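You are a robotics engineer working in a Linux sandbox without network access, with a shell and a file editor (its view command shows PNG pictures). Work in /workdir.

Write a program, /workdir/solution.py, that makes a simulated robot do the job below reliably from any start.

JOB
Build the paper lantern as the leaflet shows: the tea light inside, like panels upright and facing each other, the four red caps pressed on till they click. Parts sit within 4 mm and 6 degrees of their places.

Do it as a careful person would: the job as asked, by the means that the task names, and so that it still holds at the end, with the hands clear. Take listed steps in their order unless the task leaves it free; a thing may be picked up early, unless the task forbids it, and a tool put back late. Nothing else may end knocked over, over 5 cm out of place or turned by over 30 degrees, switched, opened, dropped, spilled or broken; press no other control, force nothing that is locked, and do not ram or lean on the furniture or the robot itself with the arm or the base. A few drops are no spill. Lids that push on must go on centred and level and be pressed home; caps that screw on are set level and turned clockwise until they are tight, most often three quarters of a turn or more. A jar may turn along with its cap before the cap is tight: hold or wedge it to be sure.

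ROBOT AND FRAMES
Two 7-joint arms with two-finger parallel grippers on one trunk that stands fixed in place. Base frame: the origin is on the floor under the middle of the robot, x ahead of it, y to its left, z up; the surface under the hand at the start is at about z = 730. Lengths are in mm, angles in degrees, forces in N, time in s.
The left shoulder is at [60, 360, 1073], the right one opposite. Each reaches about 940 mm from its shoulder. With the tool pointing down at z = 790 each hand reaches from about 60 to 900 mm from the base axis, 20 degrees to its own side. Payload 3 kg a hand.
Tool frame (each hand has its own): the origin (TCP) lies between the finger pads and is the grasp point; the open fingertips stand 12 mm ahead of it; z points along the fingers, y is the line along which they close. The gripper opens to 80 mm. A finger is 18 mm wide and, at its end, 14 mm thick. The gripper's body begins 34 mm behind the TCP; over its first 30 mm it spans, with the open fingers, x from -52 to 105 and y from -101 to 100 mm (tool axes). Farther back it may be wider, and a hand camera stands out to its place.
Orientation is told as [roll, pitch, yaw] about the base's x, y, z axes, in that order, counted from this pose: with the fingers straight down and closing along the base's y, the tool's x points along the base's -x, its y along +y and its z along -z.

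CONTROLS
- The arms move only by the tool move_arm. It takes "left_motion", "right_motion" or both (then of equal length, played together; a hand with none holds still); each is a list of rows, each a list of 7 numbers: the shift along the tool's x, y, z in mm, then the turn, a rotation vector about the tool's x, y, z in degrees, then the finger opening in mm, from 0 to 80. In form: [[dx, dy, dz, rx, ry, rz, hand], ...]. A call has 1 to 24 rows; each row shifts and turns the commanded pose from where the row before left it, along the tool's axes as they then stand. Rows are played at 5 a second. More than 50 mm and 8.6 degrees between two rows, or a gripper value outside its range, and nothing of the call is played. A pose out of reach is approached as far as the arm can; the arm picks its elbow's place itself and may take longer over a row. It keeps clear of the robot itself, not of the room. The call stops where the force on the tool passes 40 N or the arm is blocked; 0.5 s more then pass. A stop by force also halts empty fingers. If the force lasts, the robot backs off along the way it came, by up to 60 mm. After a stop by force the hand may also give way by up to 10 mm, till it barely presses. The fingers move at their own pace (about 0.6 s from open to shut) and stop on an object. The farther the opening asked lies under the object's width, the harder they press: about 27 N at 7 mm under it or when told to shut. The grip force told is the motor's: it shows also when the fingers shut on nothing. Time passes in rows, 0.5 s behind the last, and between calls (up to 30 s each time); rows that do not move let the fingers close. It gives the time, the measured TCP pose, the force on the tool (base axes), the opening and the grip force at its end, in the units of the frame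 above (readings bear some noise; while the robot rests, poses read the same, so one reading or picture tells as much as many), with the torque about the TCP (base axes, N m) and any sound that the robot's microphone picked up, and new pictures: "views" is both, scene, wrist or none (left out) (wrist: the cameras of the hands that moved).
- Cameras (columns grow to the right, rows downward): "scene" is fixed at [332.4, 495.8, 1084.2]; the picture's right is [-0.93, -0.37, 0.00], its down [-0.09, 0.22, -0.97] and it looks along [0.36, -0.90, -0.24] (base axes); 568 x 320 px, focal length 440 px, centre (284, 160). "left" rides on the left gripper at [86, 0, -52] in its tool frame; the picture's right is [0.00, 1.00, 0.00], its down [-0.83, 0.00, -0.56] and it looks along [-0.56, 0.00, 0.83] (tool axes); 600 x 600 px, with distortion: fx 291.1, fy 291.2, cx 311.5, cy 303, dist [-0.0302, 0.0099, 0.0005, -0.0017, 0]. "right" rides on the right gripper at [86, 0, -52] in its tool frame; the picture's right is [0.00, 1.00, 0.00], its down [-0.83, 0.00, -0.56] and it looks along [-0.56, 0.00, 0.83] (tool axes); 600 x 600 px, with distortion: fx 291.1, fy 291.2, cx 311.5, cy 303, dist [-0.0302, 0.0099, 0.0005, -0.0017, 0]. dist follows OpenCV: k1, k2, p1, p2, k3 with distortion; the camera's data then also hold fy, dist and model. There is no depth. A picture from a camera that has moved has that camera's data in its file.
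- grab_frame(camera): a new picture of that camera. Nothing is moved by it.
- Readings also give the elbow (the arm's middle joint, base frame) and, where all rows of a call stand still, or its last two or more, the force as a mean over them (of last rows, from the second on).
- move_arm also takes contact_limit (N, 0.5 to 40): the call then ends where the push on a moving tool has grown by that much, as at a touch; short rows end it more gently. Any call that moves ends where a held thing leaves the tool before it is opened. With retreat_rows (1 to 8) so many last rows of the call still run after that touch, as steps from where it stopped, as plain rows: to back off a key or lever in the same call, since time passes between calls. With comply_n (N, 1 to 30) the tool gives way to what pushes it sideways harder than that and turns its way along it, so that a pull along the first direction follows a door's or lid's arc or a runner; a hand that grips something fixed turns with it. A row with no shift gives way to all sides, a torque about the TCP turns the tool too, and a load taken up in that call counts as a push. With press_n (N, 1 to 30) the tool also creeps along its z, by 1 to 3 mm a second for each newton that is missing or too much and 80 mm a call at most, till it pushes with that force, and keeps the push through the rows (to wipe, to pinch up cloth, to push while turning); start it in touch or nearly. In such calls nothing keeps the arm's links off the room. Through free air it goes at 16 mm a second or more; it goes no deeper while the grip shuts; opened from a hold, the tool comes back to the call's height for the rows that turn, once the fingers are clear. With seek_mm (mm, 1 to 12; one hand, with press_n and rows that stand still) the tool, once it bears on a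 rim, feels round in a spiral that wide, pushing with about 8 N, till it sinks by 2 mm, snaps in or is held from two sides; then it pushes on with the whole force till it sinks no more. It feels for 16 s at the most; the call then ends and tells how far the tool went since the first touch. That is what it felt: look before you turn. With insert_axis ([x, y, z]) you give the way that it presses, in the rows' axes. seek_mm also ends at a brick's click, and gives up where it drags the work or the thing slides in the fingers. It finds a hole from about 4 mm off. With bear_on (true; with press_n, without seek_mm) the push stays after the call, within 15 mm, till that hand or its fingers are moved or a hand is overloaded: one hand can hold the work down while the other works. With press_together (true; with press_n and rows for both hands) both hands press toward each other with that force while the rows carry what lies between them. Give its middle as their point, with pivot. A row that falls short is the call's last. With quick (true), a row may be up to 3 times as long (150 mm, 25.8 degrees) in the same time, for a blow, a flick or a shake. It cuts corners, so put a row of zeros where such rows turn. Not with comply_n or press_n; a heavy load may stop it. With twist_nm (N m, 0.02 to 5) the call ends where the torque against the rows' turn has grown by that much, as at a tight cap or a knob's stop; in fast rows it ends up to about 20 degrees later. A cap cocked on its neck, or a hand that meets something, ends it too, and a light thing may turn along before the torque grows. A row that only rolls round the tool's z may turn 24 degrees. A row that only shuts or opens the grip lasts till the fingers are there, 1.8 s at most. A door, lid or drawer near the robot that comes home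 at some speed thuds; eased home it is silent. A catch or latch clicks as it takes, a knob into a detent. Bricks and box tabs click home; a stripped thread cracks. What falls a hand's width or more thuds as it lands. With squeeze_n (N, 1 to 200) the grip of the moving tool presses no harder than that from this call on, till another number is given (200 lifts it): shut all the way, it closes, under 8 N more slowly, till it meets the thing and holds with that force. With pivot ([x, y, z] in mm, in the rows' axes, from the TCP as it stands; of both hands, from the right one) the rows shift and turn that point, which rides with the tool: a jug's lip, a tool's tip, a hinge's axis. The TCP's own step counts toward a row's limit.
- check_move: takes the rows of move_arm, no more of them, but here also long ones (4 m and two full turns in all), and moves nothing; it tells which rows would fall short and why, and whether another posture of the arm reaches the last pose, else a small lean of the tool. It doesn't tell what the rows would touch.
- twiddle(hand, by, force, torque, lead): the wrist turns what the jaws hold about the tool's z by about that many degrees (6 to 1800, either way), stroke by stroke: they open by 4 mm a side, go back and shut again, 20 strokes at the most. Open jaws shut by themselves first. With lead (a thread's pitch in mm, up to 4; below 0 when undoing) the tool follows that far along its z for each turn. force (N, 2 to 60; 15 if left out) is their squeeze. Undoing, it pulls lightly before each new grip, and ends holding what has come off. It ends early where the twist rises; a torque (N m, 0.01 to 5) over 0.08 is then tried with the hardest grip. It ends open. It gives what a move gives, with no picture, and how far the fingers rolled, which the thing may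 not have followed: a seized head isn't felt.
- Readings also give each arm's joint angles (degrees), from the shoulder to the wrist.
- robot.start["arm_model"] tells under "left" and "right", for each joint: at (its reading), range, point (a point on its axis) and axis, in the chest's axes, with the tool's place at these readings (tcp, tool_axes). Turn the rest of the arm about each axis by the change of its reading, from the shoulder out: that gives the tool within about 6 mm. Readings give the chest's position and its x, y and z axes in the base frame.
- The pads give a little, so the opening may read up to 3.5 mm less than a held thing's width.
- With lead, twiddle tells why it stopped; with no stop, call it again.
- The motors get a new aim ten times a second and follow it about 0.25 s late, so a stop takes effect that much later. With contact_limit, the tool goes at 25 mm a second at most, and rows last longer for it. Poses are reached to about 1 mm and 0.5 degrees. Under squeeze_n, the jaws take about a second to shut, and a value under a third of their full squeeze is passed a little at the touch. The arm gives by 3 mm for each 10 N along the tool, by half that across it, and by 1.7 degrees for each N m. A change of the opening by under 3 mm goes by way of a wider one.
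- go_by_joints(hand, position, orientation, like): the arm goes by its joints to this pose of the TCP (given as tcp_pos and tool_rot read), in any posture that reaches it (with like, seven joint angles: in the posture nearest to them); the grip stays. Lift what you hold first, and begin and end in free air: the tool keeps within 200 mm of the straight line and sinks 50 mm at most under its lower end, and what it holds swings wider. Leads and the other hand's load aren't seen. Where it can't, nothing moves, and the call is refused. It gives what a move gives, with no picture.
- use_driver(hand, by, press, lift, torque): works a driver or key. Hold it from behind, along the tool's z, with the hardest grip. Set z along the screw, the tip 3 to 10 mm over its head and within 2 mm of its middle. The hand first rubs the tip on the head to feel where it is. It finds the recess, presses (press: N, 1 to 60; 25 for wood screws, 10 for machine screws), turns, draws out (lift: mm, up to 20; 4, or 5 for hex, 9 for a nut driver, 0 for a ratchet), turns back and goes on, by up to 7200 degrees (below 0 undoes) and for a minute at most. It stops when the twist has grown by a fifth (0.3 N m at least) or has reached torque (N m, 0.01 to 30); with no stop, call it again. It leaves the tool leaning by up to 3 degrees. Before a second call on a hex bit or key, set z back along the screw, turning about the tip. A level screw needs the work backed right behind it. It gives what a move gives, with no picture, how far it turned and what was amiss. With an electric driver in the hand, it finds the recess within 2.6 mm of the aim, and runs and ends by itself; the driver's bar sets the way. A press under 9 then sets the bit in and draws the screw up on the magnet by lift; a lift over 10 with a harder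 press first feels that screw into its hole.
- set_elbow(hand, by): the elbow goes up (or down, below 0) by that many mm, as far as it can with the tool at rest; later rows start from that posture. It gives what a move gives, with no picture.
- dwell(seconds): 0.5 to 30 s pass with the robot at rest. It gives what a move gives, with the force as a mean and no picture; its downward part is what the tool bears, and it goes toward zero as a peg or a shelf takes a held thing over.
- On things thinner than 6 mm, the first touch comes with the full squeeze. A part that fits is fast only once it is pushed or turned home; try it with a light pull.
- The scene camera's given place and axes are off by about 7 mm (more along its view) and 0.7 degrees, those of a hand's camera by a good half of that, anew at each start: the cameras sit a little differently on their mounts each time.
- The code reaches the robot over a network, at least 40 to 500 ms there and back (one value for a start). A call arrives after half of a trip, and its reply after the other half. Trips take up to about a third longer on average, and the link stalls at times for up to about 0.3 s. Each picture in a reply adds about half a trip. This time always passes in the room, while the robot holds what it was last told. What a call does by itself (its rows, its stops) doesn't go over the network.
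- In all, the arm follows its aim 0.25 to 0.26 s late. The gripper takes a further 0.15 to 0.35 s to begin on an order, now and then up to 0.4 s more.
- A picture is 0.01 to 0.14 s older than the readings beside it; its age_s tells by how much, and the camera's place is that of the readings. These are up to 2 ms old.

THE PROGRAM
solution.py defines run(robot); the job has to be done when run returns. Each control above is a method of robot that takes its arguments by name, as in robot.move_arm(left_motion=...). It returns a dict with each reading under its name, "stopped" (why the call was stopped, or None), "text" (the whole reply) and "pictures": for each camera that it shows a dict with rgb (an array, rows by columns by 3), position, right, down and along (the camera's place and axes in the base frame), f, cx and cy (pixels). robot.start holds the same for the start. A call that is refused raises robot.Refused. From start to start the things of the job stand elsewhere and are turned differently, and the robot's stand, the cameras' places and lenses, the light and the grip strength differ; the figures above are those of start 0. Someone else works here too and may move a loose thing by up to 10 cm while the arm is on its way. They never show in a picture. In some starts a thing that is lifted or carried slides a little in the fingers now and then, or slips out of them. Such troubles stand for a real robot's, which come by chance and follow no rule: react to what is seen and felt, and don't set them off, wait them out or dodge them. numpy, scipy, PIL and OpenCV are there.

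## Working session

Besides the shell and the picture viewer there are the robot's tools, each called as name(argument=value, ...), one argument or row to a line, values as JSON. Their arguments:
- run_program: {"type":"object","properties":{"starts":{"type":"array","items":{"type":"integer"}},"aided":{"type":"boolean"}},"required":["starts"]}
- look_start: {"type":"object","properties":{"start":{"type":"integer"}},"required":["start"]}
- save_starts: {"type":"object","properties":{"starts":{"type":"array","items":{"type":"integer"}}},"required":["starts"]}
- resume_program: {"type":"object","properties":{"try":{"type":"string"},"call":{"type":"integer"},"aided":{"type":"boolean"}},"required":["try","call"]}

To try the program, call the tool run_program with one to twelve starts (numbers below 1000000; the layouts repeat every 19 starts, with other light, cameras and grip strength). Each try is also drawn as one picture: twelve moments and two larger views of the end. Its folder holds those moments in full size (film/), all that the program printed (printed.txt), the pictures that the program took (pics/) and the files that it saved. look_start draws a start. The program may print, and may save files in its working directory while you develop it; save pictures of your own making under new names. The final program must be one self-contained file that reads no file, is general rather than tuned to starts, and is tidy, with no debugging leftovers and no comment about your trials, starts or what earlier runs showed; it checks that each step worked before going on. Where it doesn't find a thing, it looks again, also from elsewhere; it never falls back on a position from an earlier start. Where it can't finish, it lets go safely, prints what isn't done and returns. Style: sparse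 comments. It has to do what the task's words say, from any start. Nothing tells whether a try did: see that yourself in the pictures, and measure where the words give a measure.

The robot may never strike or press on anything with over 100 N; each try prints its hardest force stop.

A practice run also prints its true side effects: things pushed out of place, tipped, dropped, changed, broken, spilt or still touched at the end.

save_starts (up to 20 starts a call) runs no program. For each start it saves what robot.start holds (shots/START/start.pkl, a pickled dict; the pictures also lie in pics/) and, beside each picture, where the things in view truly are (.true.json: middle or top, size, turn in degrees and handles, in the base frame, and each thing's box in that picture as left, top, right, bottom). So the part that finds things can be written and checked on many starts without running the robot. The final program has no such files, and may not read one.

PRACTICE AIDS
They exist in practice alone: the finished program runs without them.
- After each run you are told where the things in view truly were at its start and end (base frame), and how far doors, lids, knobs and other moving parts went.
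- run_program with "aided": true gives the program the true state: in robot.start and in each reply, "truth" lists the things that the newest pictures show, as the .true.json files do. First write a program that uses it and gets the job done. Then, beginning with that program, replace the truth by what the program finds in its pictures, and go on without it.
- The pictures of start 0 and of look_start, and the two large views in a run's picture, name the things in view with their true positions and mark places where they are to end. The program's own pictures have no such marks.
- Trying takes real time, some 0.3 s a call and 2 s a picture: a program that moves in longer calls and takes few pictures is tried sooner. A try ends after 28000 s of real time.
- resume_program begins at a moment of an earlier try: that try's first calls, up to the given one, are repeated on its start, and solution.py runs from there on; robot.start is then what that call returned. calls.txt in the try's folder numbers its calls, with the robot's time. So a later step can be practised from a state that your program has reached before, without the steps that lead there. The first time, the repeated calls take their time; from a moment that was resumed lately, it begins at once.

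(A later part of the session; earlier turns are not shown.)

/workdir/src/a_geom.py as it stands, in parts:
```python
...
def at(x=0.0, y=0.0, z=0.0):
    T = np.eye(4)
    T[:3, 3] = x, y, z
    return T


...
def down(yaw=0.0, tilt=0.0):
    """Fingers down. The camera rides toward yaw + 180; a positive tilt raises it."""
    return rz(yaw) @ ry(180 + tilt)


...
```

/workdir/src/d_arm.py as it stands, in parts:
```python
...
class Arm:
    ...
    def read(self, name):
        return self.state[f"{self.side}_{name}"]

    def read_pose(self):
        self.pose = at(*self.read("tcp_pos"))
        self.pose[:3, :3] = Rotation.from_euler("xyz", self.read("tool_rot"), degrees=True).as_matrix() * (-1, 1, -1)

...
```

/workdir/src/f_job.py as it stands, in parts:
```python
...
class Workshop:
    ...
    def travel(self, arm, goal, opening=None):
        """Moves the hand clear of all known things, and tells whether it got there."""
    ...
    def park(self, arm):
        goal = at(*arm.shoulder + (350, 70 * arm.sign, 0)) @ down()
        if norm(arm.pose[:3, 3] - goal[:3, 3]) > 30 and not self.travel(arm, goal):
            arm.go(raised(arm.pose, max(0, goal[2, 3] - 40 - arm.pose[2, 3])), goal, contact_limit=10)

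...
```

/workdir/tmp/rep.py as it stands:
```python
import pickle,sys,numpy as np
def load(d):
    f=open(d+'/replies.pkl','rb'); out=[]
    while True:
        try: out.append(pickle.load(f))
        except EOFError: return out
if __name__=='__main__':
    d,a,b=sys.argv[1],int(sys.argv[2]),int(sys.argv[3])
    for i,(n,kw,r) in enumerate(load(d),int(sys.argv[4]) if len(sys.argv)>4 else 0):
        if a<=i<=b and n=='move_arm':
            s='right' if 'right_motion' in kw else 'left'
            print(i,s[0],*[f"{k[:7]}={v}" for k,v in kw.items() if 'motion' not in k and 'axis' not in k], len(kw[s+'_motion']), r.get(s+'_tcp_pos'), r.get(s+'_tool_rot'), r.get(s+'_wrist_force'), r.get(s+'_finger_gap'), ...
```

```bash
cd /workdir && sed -n 205,246p runs/029_start42/log.txt | cut -c1-240; python3 tmp/rep.py runs/029_start42 550 590 0 | cut -c1-200; python3 - <<'E'
import sys; sys.path.insert(0,'/workdir/tmp')
from rep import load
R=load('/workdir/runs/029_start42')
for i,(n,kw,r) in enumerate(R):
    if 530<i<590 and n=='move_arm': print(i,r['right_joint angles'],r['right_elbow'])
m=R[0][2]['arm_model']['right']
for k,v in m.items(): print(k,v)
print(R[0][2]['chest position'])
E
```

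```text
535 885s refit top frame (0.9 0.2 0.0 0.1 -0.1 0.2) 0.85
535 885s LEFT top frame (0.2 -0.9 0.0 -0.1 -0.1 0.2) True
536 885s PICK cap right 5.20 (810.5 -133.8 754.7 1.2 -4.6 10.6) 30.40 (757.2 -332.5 898.2 0.0 -5.0 0.0)
539 889s refit cap (-0.6 -0.1 0.1 -0.1 0.0 -0.1) 0.96
541 890s refit cap (-0.3 0.1 0.0 -0.0 -0.1 -0.1) 0.88
545 896s gripped 16.90 [-0.10 -1.10 -0.10]
549 901s base seen 0.00 0
549 901s hold cap (-0.1 -0.2 -0.6 0.0 0.5 0.0) 0.83 0.83 16.90
550 902s aligned (-0.1 0.1 12.8 -0.2 0.2 -0.1) [0.70 0.70 0.40]
551 905s   reply: heard: snap
551 905s sunk (0.0 -0.0 0.7 -0.2 0.2 -0.1) [-1.50 -0.70 4.70]
555 910s refit cap (0.6 -0.5 -0.6 -0.1 -0.4 -0.1) 0.88
555 910s LEFT cap (0.6 -0.5 -0.6 -0.1 -0.4 -0.1) True
556 910s PICK cap right 22.17 (771.6 -92.5 755.9 -0.3 -0.1 -54.8) 23.40 (653.1 -228.6 899.7 0.0 -0.0 15.0)
559 915s refit cap (-0.6 -0.3 0.0 0.0 0.0 -0.1) 0.93
561 916s refit cap (-0.1 0.0 0.1 0.0 -0.0 0.0) 0.86
563 918s   reply: right hand out of reach, approached as far as the arm can: row 1 (row 1: joint 1, 2 at its end (1 is at the shoulder); short by 0.0 mm and 0.0 degrees)
564 919s   reply: right hand out of reach, approached as far as the arm can: row 1 (row 1: joint 1, 2 at its end (1 is at the shoulder); short by 4.0 mm and 0.0 degrees)
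565 920s   reply: right hand out of reach, approached as far as the arm can: row 2 (row 2: joint 1, 2 at its end (1 is at the shoulder); short by 5.0 mm and 0.0 degrees)
566 921s TROUBLE the fingers met something beside the cap
570 923s   check: right hand would fall short: row 3, 4 (row 3: joint 1 at its end (1 is at the shoulder); short by 2.0 mm and 7.0 degrees; another posture of the arm reaches the last pose)
571 923s   check: right hand would fall short: row 3, 4 (row 3: joint 1 at its end (1 is at the shoulder); short by 4.0 mm and 23.0 degrees; another posture of the arm reaches the last pose)
572 923s   check: right hand would fall short: row 2, 3, 4 (row 2: joint 1 at its end (1 is at the shoulder); short by 2.0 mm and 8.0 degrees; another posture of the arm reaches the last pose)
573 923s   check: right hand would fall short: row 1, 2, 3, 4 (row 1: joint 1 at its end (1 is at the shoulder); short by 10.0 mm and 0.0 degrees; another posture of the arm reaches the last pose)
574 923s   check: right hand would fall short: row 4 (row 4: joint 1 at its end (1 is at the shoulder); short by 35.0 mm and 0.0 degrees; another posture of the arm reaches the last pose)
575 923s   check: right hand would fall short: row 3, 4 (row 3: joint 1 at its end (1 is at the shoulder); short by 4.0 mm and 26.0 degrees; another posture of the arm reaches the last pose)
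576 923s   check: right hand would fall short: row 2, 3, 4 (row 2: joint 1 at its end (1 is at the shoulder); short by 3.0 mm and 4.0 degrees; another posture of the arm reaches the last pose)
577 923s   check: right hand would fall short: row 1, 2, 3, 4 (row 1: joint 1 at its end (1 is at the shoulder); short by 10.0 mm and 0.0 degrees; another posture of the arm reaches the last pose)
583 932s search cap (770.9 -92.9 748.7) (-0.0 0.0 1.0) 0.88 [[0.88 2] [0.83 179] [0.64 79] [0.63 45] [0.58 126]]
583 932s cover 0.63
584 932s   check: right hand would fall short: row 2, 3 (row 2: joint 1, 2 at its end (1 is at the shoulder); short by 5.0 mm and 15.0 degrees; another posture of the arm reaches the last pose)
584 932s cannot right (770.7 -92.8 756.2 -9.7 -5.5 -66.5) (653.1 -228.6 899.7 2.6 -9.7 15.0)
585 932s   check: right hand would fall short: row 2, 3 (row 2: joint 1, 2 at its end (1 is at the shoulder); short by 5.0 mm and 15.0 degrees; another posture of the arm reaches the last pose)
585 932s cannot right (770.7 -92.8 756.2 -9.7 -5.5 -66.5) (652.3 -332.7 899.7 0.0 -10.0 -0.0)
586 932s   check: right hand would fall short: row 2, 3 (row 2: joint 1, 2 at its end (1 is at the shoulder); short by 5.0 mm and 15.0 degrees; another posture of the arm reaches the last pose)
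586 932s cannot right (770.7 -92.8 756.2 -9.7 -5.5 -66.5) (756.7 -228.9 899.7 2.6 -9.7 15.0)
587 932s   check: right hand would fall short: row 1, 2, 3 (row 1: joint 1 at its end (1 is at the shoulder); short by 14.0 mm and 37.0 degrees; another posture of the arm reaches the last pose)
587 932s cannot right (770.7 -92.8 756.2 -9.7 -5.5 113.5) (653.1 -228.6 899.7 -2.6 9.7 15.0)
588 932s   check: right hand would fall short: row 1, 2, 3 (row 1: joint 1 at its end (1 is at the shoulder); short by 14.0 mm and 37.0 degrees; another posture of the arm reaches the last pose)
588 932s cannot right (770.7 -92.8 756.2 -9.7 -5.5 113.5) (652.3 -332.7 899.7 0.0 10.0 -0.0)
589 932s PICK cap right 1.61 (667.9 -447.9 754.4 -0.2 -0.2 -56.8) 30.40 (653.1 -228.6 898.2 0.0 -0.0 15.0)
590 932s   check: right hand would fall short: row 1 (row 1: joint 1 at its end (1 is at the shoulder); short by 17.0 mm and 0.0 degrees; another posture of the arm reaches the last pose)
550 r contact=8 3 [757.1, -331.0, 910.3] [-0.2, -5.3, -0.1] [0.7, 0.7, 0.4] 16.9  
551 r press_n=5 10 [757.2, -331.1, 898.2] [-0.2, -5.3, -0.1] [-1.5, -0.7, 4.7] 16.9  snap
552 r press_n=2 5 [757.7, -331.4, 898.4] [-0.1, -5.2, -0.1] [-0.3, 0.2, -0.5] 16.9  
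553 r 3 [757.7, -331.4, 898.4] [-0.1, -5.2, -0.1] [-0.4, -0.3, 0.1] 30.9  
554 r 5 [756.6, -331.1, 942.0] [-0.1, -5.2, -0.1] [-0.7, -0.8, -0.5] 30.9  
558 r 14 [772.7, -92.9, 810.3] [0.0, -0.5, -54.5] [0.0, -0.5, -0.5] 43.8  
560 r 3 [770.3, -91.1, 778.9] [-0.1, -0.3, -55.0] [0.0, 0.4, 0.0] 24.0  
562 r comply_=5 1 [770.5, -92.0, 775.6] [-0.1, -0.3, -55.0] [0.3, 0.0, 0.1] 24.0  
563 r comply_=5 1 [772.2, -92.5, 775.7] [-0.1, -0.3, -54.9] [0.0, -0.2, 0.1] 24.0  
564 r contact=5 5 [772.4, -92.7, 775.8] [0.0, -0.3, -54.9] [0.0, -0.6, 0.6] 24.0  
565 r contact=5 5 [771.5, -92.7, 771.3] [-0.1, -0.3, -54.9] [-0.4, -0.5, -0.8] 24.0  
566 r 4 [771.9, -92.9, 800.4] [0.0, -0.3, -54.9] [0.0, -0.1, -0.3] 24.0  
568 r 4 [774.6, -98.4, 815.3] [0.0, 0.2, -60.1] [0.5, -0.1, 0.2] 79.9  
579 r 13 [743.5, -83.6, 809.1] [-0.4, -30.2, -14.8] [0.5, 0.0, -0.4] 79.9  
582 r 13 [775.6, -90.1, 812.9] [-0.1, -0.5, 29.4] [0.9, 0.5, 0.7] 79.9  
531 [136.5, -46.1, -126.7, 102.3, -44.2, 55.2, 28.5] [295.0, -492.7, 1258.2]
532 [136.4, -46.1, -126.6, 102.3, -44.2, 55.2, 28.5] [295.0, -492.7, 1258.2]
533 [136.5, -46.3, -126.8, 102.4, -44.4, 55.1, 28.6] [296.3, -491.9, 1257.7]
534 [133.9, -42.8, -122.7, 102.0, -41.3, 59.1, 27.0] [279.7, -487.1, 1276.4]
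538 [163.6, -82.6, -111.9, 59.9, -74.2, 70.9, 30.0] [385.7, -376.7, 1081.2]
540 [163.8, -89.1, -106.8, 57.2, -82.0, 72.2, 29.9] [385.6, -373.9, 1054.3]
542 [163.5, -89.1, -106.9, 57.7, -82.1, 71.9, 30.1] [388.0, -374.1, 1054.7]
543 [163.9, -92.8, -104.1, 56.0, -86.4, 72.5, 29.8] [382.8, -368.0, 1038.0]
544 [164.0, -93.0, -104.2, 55.8, -86.5, 72.3, 29.7] [385.8, -368.6, 1036.2]
545 [163.9, -93.0, -104.3, 56.2, -86.8, 72.0, 29.7] [385.6, -371.9, 1035.8]
546 [162.7, -90.9, -103.5, 58.3, -85.9, 73.7, 30.3] [386.3, -373.1, 1050.9]
548 [128.0, -75.9, -96.1, 90.6, -78.9, 80.1, 37.6] [315.9, -553.7, 1142.4]
550 [128.0, -76.4, -97.0, 91.0, -79.8, 78.9, 38.0] [314.4, -555.1, 1138.1]
551 [128.2, -76.9, -98.0, 91.1, -80.4, 77.9, 38.1] [315.9, -553.4, 1132.1]
552 [128.3, -77.0, -98.0, 90.8, -80.3, 78.0, 38.0] [314.0, -551.7, 1135.5]
553 [128.3, -77.0, -98.0, 90.9, -80.3, 78.0, 38.0] [314.0, -551.7, 1135.5]
554 [127.9, -73.9, -95.2, 90.4, -77.2, 80.8, 37.3] [314.0, -551.9, 1153.4]
558 [163.8, -87.6, -101.9, 62.9, -82.9, 80.6, 100.4] [382.6, -371.5, 1065.8]
560 [163.6, -97.0, -92.6, 61.7, -95.2, 84.6, 100.8] [385.2, -369.5, 1028.7]
562 [163.6, -97.2, -92.8, 61.7, -95.3, 84.2, 100.7] [385.4, -368.6, 1030.2]
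563 [163.8, -98.7, -90.5, 61.1, -97.7, 85.5, 100.2] [383.7, -367.9, 1023.2]
564 [163.8, -98.7, -90.5, 61.1, -97.7, 85.5, 100.2] [382.4, -366.7, 1023.0]
565 [163.8, -99.0, -90.8, 61.1, -97.8, 85.1, 100.2] [383.1, -368.3, 1020.8]
566 [163.2, -93.4, -94.7, 62.6, -91.2, 84.3, 100.9] [385.4, -371.3, 1045.9]
568 [163.1, -87.7, -101.0, 62.8, -82.6, 81.2, 105.3] [386.4, -372.4, 1068.4]
579 [155.2, -77.0, -112.1, 91.7, -109.5, 64.9, 90.0] [379.8, -423.3, 1113.0]
582 [163.6, -94.8, -90.9, 61.8, -94.0, 86.5, 16.2] [384.0, -369.4, 1043.2]
at [-8.68, -28.23, -0.3, 158.8, -0.19, 49.44, -8.85]
range [[-164.0, 164.0], [-99.0, 99.0], [-164.0, 164.0], [6.0, 174.0], [-164.0, 164.0], [-33.0, 179.0], [-209.0, 119.0]]
point [[60.0, -360.0, 0.0], [60.0, -360.0, 0.0], [-87.8, -337.4, 278.4], [-16.0, -348.8, 317.4], [325.2, -402.1, 130.4], [325.2, -402.1, 130.4], [412.2, -415.6, 23.4]]
axis [[0.0, 0.0, 1.0], [0.151, 0.9885, 0.0], [-0.4676, 0.0714, 0.881], [0.1555, 0.9878, 0.0025], [0.7507, -0.1166, -0.6503], [0.1534, 0.9882, -0.0001], [-0.0001, -0.0001, -1.0]]
slides [False, False, False, False, False, False, False]
tcp [412.2, -415.6, -76.6]
tool_axes [[-1.0, -0.0004, 0.0001], [-0.0004, 1.0, -0.0001], [-0.0001, -0.0001, -1.0]]
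[-0.0, 0.0, 1073.1]
```

View /workdir/runs/029_start42/film.png

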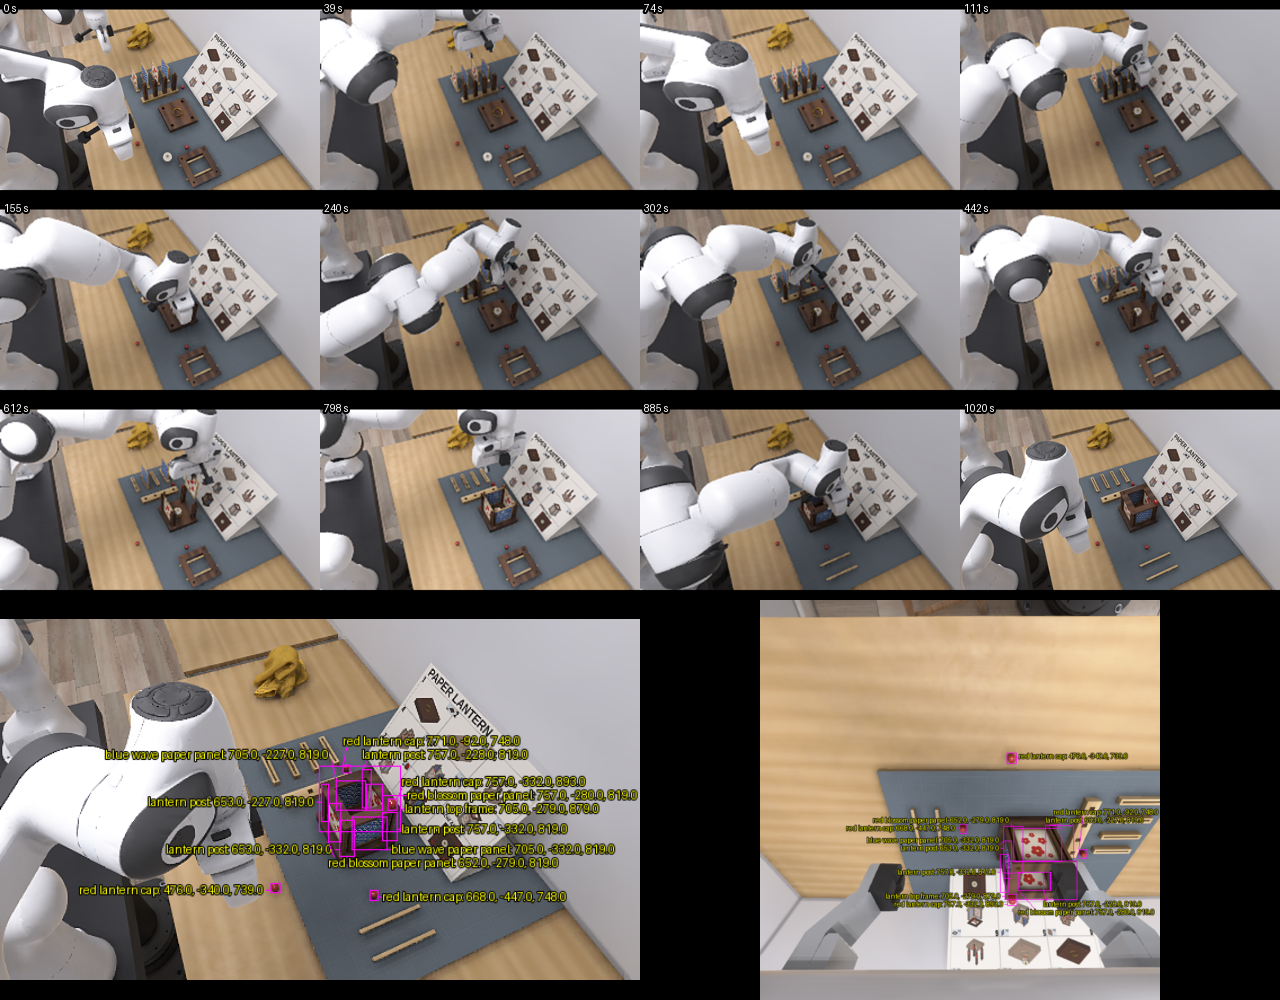

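```bash
cd /workdir && python3 - <<'E'
import sys,glob; sys.path.insert(0,'/workdir/tmp')
from rep import load
import numpy as np
for d in sorted(glob.glob('runs/02[89]_*'))+sorted(glob.glob('runs/00[89]_*')):
    try: R=load(d)
    except Exception: continue
    out=[]
    for s in ('right','left'):
        J=np.array([r[s+'_joint angles'] for n,kw,r in R if s+'_joint angles' in r])
        out.append(f"{s[0]} j1 {J[:,0].min():.0f}..{J[:,0].max():.0f} j3 {J[:,2].min():.0f}..{J[:,2].max():.0f} j5 {J[:,4].min():.0f}..{J[:,4].max():.0f}")
    print(d[5:],*out,sep=' | ')
R=load('runs/029_start42'); last=None
for i,(n,kw,r) in enumerate(R):
    if 'right_joint angles' in r:
        j=np.array(r['right_joint angles'])
        if last is None or abs(j[0]-last[0])>28: print(i,j,r['right_tcp_pos'],r['right_tool_rot'],r['right_elbow']); last=j
E
```

```text
028_start27 | r j1 -152..35 j3 -3..164 j5 -40..136 | l j1 -140..31 j3 -3..136 j5 -74..23
028_start28 | r j1 -5..16 j3 -8..20 j5 -5..6 | l j1 1..16 j3 -12..5 j5 -8..-0
028_start29 | r j1 -30..132 j3 -142..48 j5 -62..42 | l j1 -140..36 j3 -13..145 j5 -77..25
028_start30 | r j1 -10..12 j3 -3..24 j5 -2..8 | l j1 4..25 j3 -14..4 j5 -9..-2
028_start31 | r j1 -158..108 j3 -66..124 j5 -118..31 | l j1 -27..43 j3 -16..31 j5 -41..9
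028_start32 | r j1 -50..22 j3 -4..60 j5 -56..29 | l j1 -132..17 j3 0..130 j5 -81..7
028_start33 | r j1 -7..15 j3 -7..21 j5 -4..7 | l j1 -2..11 j3 -9..6 j5 -6..-1
028_start34 | r j1 -8..14 j3 -6..22 j5 -4..6 | l j1 9..28 j3 -19..6 j5 -12..0
028_start35 | r j1 -11..11 j3 -2..25 j5 -2..8 | l j1 8..29 j3 -18..8 j5 -12..-0
028_start36 | r j1 -41..30 j3 -10..60 j5 -58..15 | l j1 -88..39 j3 -15..141 j5 -49..20
028_start37 | r j1 -143..20 j3 -2..142 j5 -51..133 | l j1 -139..38 j3 -13..136 j5 -74..23
028_start41 | r j1 -148..31 j3 -22..143 j5 -90..76 | l j1 -135..37 j3 -12..142 j5 -62..47
029_start28 | r j1 -140..23 j3 -2..145 j5 -81..142 | l j1 -144..36 j3 -12..148 j5 -56..104
029_start29 | r j1 -118..164 j3 -132..124 j5 -143..139 | l j1 -134..36 j3 -13..142 j5 -55..29
029_start30 | r j1 -39..101 j3 -55..60 j5 -80..43 | l j1 -139..38 j3 -14..135 j5 -81..25
029_start31 | r j1 -26..124 j3 -134..32 j5 -50..141 | l j1 -84..164 j3 -144..130 j5 -95..25
029_start33 | r j1 -30..106 j3 -64..43 j5 -56..35 | l j1 -42..33 j3 -9..43 j5 -55..18
029_start34 | r j1 -151..13 j3 4..147 j5 -59..145 | l j1 -122..43 j3 -19..125 j5 -138..11
029_start35 | r j1 -115..48 j3 -12..95 j5 -63..24 | l j1 -10..41 j3 -18..46 j5 -82..43
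029_start36 | r j1 -37..91 j3 -60..40 j5 -57..73 | l j1 -32..39 j3 -15..35 j5 -50..12
029_start38 | r j1 -46..34 j3 -7..52 j5 -44..29 | l j1 -82..26 j3 -3..130 j5 -68..136
029_start39 | r j1 -117..32 j3 -3..124 j5 -147..20 | l j1 -58..38 j3 -14..109 j5 -50..26
029_start40 | r j1 -50..30 j3 -5..55 j5 -53..31 | l j1 -140..39 j3 -17..136 j5 -78..20
029_start42 | r j1 -38..164 j3 -151..48 j5 -110..159 | l j1 -10..40 j3 -17..48 j5 -83..43
008_start10 | r j1 -41..18 j3 2..53 j5 -93..20 | l j1 -59..34 j3 -10..118 j5 -54..73
008_start11 | r j1 -41..29 j3 1..38 j5 -76..28 | l j1 -58..40 j3 -17..107 j5 -48..13
008_start12 | r j1 -164..33 j3 -3..157 j5 -50..77 | l j1 -140..41 j3 -13..135 j5 -45..24
008_start13 | r j1 -50..23 j3 4..50 j5 -61..26 | l j1 -37..35 j3 -11..63 j5 -54..16
008_start14 | r j1 -31..28 j3 1..38 j5 -60..27 | l j1 -34..38 j3 -14..57 j5 -50..14
008_start15 | r j1 -52..40 j3 -10..57 j5 -59..27 | l j1 -76..38 j3 -16..124 j5 -50..13
008_start2 | r j1 -33..28 j3 1..43 j5 -57..29 | l j1 -58..36 j3 -13..109 j5 -52..30
008_start4 | r j1 -51..14 j3 0..62 j5 -60..25 | l j1 -8..39 j3 -17..24 j5 -18..-2
008_start5 | r j1 -148..26 j3 -0..130 j5 -43..117 | l j1 -140..46 j3 -20..136 j5 -39..7
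008_start6 | r j1 -47..23 j3 1..49 j5 -57..26 | l j1 -134..35 j3 -11..142 j5 -53..58
008_start8 | r j1 -146..27 j3 -2..145 j5 -42..65 | l j1 -140..43 j3 -15..135 j5 -44..12
008_start9 | r j1 -37..22 j3 1..45 j5 -59..24 | l j1 -128..18 j3 1..128 j5 -72..14
009_start1 | r j1 -34..31 j3 -23..44 j5 -62..38 | l j1 -139..39 j3 -15..134 j5 -50..14
009_start16 | r j1 -42..21 j3 -6..46 j5 -54..11 | l j1 -12..37 j3 -16..26 j5 -18..13
009_start17 | r j1 -29..13 j3 0..38 j5 -57..15 | l j1 -37..36 j3 -12..39 j5 -53..16
009_start18 | r j1 -140..25 j3 -2..145 j5 -57..74 | l j1 -140..22 j3 1..135 j5 -64..6
009_start19 | r j1 -53..32 j3 -17..51 j5 -41..32 | l j1 -8..41 j3 -19..18 j5 -12..49
009_start20 | r j1 -28..33 j3 -25..36 j5 -67..38 | l j1 -138..38 j3 -16..134 j5 -50..14
009_start21 | r j1 -36..36 j3 -16..45 j5 -58..36 | l j1 -134..20 j3 -3..132 j5 -68..4
009_start22 | r j1 -142..43 j3 -15..145 j5 -52..74 | l j1 -138..37 j3 -12..134 j5 -47..30
009_start23 | r j1 -57..12 j3 -6..48 j5 -52..30 | l j1 -4..44 j3 -22..40 j5 -80..-0
009_start24 | r j1 -144..32 j3 -0..157 j5 -40..118 | l j1 -36..42 j3 -14..63 j5 -44..16
009_start25 | r j1 -47..26 j3 -4..53 j5 -62..35 | l j1 -138..39 j3 -14..135 j5 -50..15
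009_start26 | r j1 -39..20 j3 -10..41 j5 -46..17 | l j1 -6..42 j3 -19..16 j5 -13..2
0 [ -8.7 -28.2  -0.3 158.8  -0.2  49.4  -8.8] [412.6, -415.4, 996.5] [0.0, 0.0, 0.0] [-15.4, -349.0, 1391.6]
25 [-37.8  16.7  24.1 104.3  -9.7  70.3  -9.9] [625.3, -529.0, 1018.2] [0.0, 9.9, 0.0] [210.4, -431.6, 1351.8]
28 [ -8.7  33.3  42.7  86.2 -35.4  79.1 -49.4] [683.1, -127.0, 1026.4] [0.0, 14.9, 90.2] [288.2, -338.4, 1302.6]
216 [ 48.2  49.   -9.6  75.3 -24.5  65.  113.7] [653.7, 55.1, 877.7] [-0.3, -30.0, -59.9] [264.2, -151.8, 1218.0]
220 [ 18.   15.    5.1 119.7  -2.4  44.7  24.5] [596.6, -133.1, 939.6] [-0.1, -0.7, 0.2] [213.1, -301.3, 1356.4]
263 [ 46.4  34.  -31.9 130.7  -4.2  26.4 111.8] [560.7, -286.8, 770.2] [-0.4, -20.2, -89.8] [253.5, -221.4, 1295.9]
285 [  79.9   41.   -61.9  123.4  156.1   13.9 -108.8] [640.9, -235.5, 909.1] [8.6, -52.0, -9.0] [169.4, -140.6, 1287.6]
343 [109.   55.  -72.9 122.9  66.8  43.9  -2.1] [533.7, -13.7, 889.4] [0.3, -15.3, -0.2] [45.6, -79.3, 1235.5]
351 [ 80.8  49.9 -53.9 105.1  50.6  55.2 -87. ] [583.3, -16.6, 839.0] [2.3, 0.3, 90.0] [169.9, -99.1, 1239.8]
356 [  49.2   47.   -60.3   83.7   41.7   73.5 -105.4] [754.8, -280.3, 1000.6] [0.1, -0.3, 90.2] [280.8, -210.2, 1258.1]
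423 [ 96.1  62.6 -70.5 104.2  55.9  54.4  36.7] [599.8, 10.2, 888.6] [-0.5, -14.9, -29.8] [105.4, -59.3, 1196.3]
427 [ 67.8  48.9 -46.6  92.8  41.4  59.2 -82.5] [642.6, -16.5, 869.2] [2.5, -0.1, 89.8] [216.2, -130.7, 1239.2]
463 [ 39.7  62.8 -60.7 111.4  70.9  54.9  31.5] [622.1, -540.8, 777.8] [0.0, -0.3, -89.9] [335.4, -223.3, 1184.1]
475 [ 70.9  34.6 -74.9 104.7  35.6  69.3 -15.1] [667.2, -277.8, 1041.8] [-0.2, -0.1, -0.1] [198.6, -200.3, 1320.4]
484 [ 42.9  33.7 -69.7 103.8  28.   75.4 -35.6] [622.1, -528.8, 1018.4] [0.0, 10.1, -0.1] [258.2, -281.4, 1318.1]
490 [101.3  16.2 -75.6 123.4  19.5  54.    4.4] [540.9, -100.6, 1001.1] [0.0, 0.0, 10.1] [114.7, -239.4, 1372.4]
496 [ 148.5  -41.  -130.1   80.8  -11.6   76.9   75.3] [730.8, -253.0, 1028.1] [0.1, 19.9, -59.8] [304.2, -436.3, 1275.8]
502 [ 108.3  -42.8 -121.7  110.5  -46.    53.7  -20.1] [639.7, -559.5, 888.0] [-0.2, 0.0, 29.7] [206.2, -572.4, 1275.3]
531 [ 136.5  -46.1 -126.7  102.3  -44.2   55.2   28.5] [706.8, -332.3, 879.9] [0.4, 0.1, 0.0] [295.0, -492.7, 1258.2]
649 [ 69.7 -81.9 -56.4 145.2 -57.4 101.4  40.7] [408.9, -427.5, 1075.1] [-0.2, -0.1, 0.0] [20.2, -670.9, 1164.4]
```

```bash
cd /workdir && ls runs/029_start42/check_* | tail -12 && cat build.py && cat > exp/e40.py <<'E'
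def experiment(job):
    arm = job.right
    def tell(tag):
        print(tag, arm.read("joint angles"), arm.read("tcp_pos"), arm.read("elbow"), job.state["t"])
    tell("start")
    goal = at(*arm.shoulder + (500, 0, 20)) @ down()
    print(job.travel(arm, goal)); tell("ready")
    try:
        r = arm.robot.go_by_joints(hand="right", position=[float(v) for v in goal[:3, 3]], orientation=[0, 0, 0], like=[0, 0, 0, 125, 0, 55, 0])
        job.state.update(r); arm.read_pose(); tell("joints"); print(r["text"][-300:])
    except arm.robot.Refused as e:
        print("refused", e)
    job.park(arm); tell("park")
    try:
        r = arm.robot.go_by_joints(hand="right", position=[float(v) for v in goal[:3, 3]], orientation=[0, 0, 0], like=[0, 0, 0, 125, 0, 55, 0])
        job.state.update(r); arm.read_pose(); tell("joints")
    except arm.robot.Refused as e:
        print("refused", e)
    arm = job.left
    tell("left")
    goal = at(*arm.shoulder + (500, 0, 20)) @ down()
    try:
        r = arm.robot.go_by_joints(hand="left", position=[float(v) for v in goal[:3, 3]], orientation=[0, 0, 0], like=[0, 0, 0, 125, 0, 55, 0])
        job.state.update(r); arm.read_pose(); tell("joints")
    except arm.robot.Refused as e:
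        print("refused", e)
E
python3 build.py resume runs/029_start42/check_0555.pkl exp/e40.py
```

```text
runs/029_start42/check_0379.pkl
runs/029_start42/check_0420.pkl
runs/029_start42/check_0454.pkl
runs/029_start42/check_0473.pkl
runs/029_start42/check_0535.pkl
runs/029_start42/check_0555.pkl
runs/029_start42/check_0566.pkl
runs/029_start42/check_0593.pkl
runs/029_start42/check_0603.pkl
runs/029_start42/check_0613.pkl
runs/029_start42/check_0623.pkl
runs/029_start42/check_0633.pkl
import glob,sys,zlib,base64
mode=sys.argv[1] if len(sys.argv)>1 else 'dev'
dev=mode!='final'
s=''.join(open(f).read() for f in sorted(glob.glob('/workdir/src/[a-%s]_*.py'%('z' if dev else 'y'))))
if not dev: s=''.join(l for l in s.splitlines(True) if not l.rstrip().endswith('#D'))
if mode=='resume': s+='\n_D["resume"]=%r\n'%base64.b64encode(zlib.compress(open(sys.argv[2],'rb').read()))
for f in sys.argv[3:] if mode=='resume' else sys.argv[2:]: s+=open(f).read()
compile(s,'s','exec'); open('/workdir/solution.py','w').write(s); print(s.count('\n'),'lines')
2163 lines
```

resume_program(
  try="029_start42",
  call=555,
)

```text
start 42: the program ran to its end; ended at 930 s after 11 calls; force stops 0; side effects: none; picture: runs/030_start42/film.png
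truly, at the start (base frame, mm): battery tea light middle [571.0, -456.0, 757.0], turned -20.0 degrees; lantern post middle [597.0, -135.0, 813.0], turned -90.0 degrees; lantern post middle [649.0, -135.0, 813.0], turned -90.0 degrees; lantern post middle [701.0, -135.0, 813.0], turned -90.0 degrees; lantern post middle [753.0, -135.0, 813.0], turned -90.0 degrees; red blossom paper panel middle [581.0, -15.0, 793.0], turned -90.0 degrees; red blossom paper panel middle [697.0, -15.0, 793.0], turned -90.0 degrees; blue wave paper panel middle [639.0, -15.0, 793.0], turned -90.0 degrees; blue wave paper panel middle [755.0, -15.0, 793.0], turned -90.0 degrees; lantern top frame middle [675.0, -540.0, 755.0], turned -90.0 degrees; red lantern cap middle [668.0, -447.0, 748.0], turned 67.0 degrees; red lantern cap middle [476.0, -340.0, 739.0], turned 25.0 degrees; red lantern cap middle [810.0, -133.0, 748.0], turned -63.0 degrees; red lantern cap middle [771.0, -92.0, 748.0], turned 95.0 degrees; lantern base middle [705.0, -280.0, 755.0], turned -90.0 degrees
truly, at the end (base frame, mm): lantern post middle [757.0, -228.0, 819.0], turned -90.0 degrees; lantern post middle [653.0, -332.0, 819.0], turned -90.0 degrees; lantern post middle [653.0, -227.0, 819.0], turned -180.0 degrees; lantern post middle [757.0, -332.0, 819.0], turned -90.0 degrees; red blossom paper panel middle [757.0, -280.0, 819.0], turned -90.0 degrees; red blossom paper panel middle [652.0, -279.0, 819.0], turned -90.0 degrees; blue wave paper panel middle [705.0, -227.0, 819.0], turned -180.0 degrees; blue wave paper panel middle [705.0, -332.0, 819.0], turned 180.0 degrees; lantern top frame middle [705.0, -279.0, 879.0], turned 0.0 degrees; red lantern cap middle [668.0, -447.0, 748.0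], turned 67.0 degrees; red lantern cap middle [476.0, -340.0, 739.0], turned 25.0 degrees; red lantern cap middle [757.0, -332.0, 893.0], turned -74.0 degrees; red lantern cap middle [771.0, -92.0, 748.0], turned 95.0 degrees
start [127.9, -73.9, -95.2, 90.4, -77.2, 80.8, 37.3] [756.6, -331.1, 942.0] [314.0, -551.9, 1153.4] 909.7
True
ready [97.4, -68.5, -68.5, 120.7, -61.0, 95.9, 43.4] [559.8, -360.8, 1091.6] [172.2, -631.4, 1215.3] 912.8
joints [0.2, -9.1, -0.3, 125.7, 0.2, 63.4, -0.3] [559.8, -359.9, 1092.7] [90.3, -359.4, 1396.7] 916.5
1, 0.4]
right_wrist_torque: [0.0, -0.04, -0.01]
right_finger_gap: 30.6
right_gripper_force: 0.0
right_joint angles: [0.2, -9.1, -0.3, 125.7, 0.2, 63.4, -0.3]
right_elbow: [90.3, -359.4, 1396.7]
chest position: [-0.0, 0.1, 1073.1]
chest axes: [[1.0, 0.0, 0.0], [0.0, 1.0, -0.0001], [0.0, 0.0001, 1.0]]
park [-4.9, -34.8, -6.1, 151.4, -4.1, 63.2, -8.1] [409.5, -431.0, 1073.6] [-53.0, -359.2, 1378.4] 918.8
joints [0.1, -9.1, -0.1, 125.7, -0.2, 63.4, -0.1] [560.0, -360.6, 1093.0] [88.1, -360.0, 1399.2] 921.1
left [-9.7, -34.9, -1.3, 151.7, -0.7, 63.3, -10.0] [408.1, 428.0, 1073.0] [-50.8, 343.7, 1381.5] 921.1
joints [-1.4, -9.1, 1.2, 125.7, 0.3, 63.5, -0.4] [559.5, 361.0, 1093.0] [91.5, 362.0, 1397.9] 923.4
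undone ['the caps']
```

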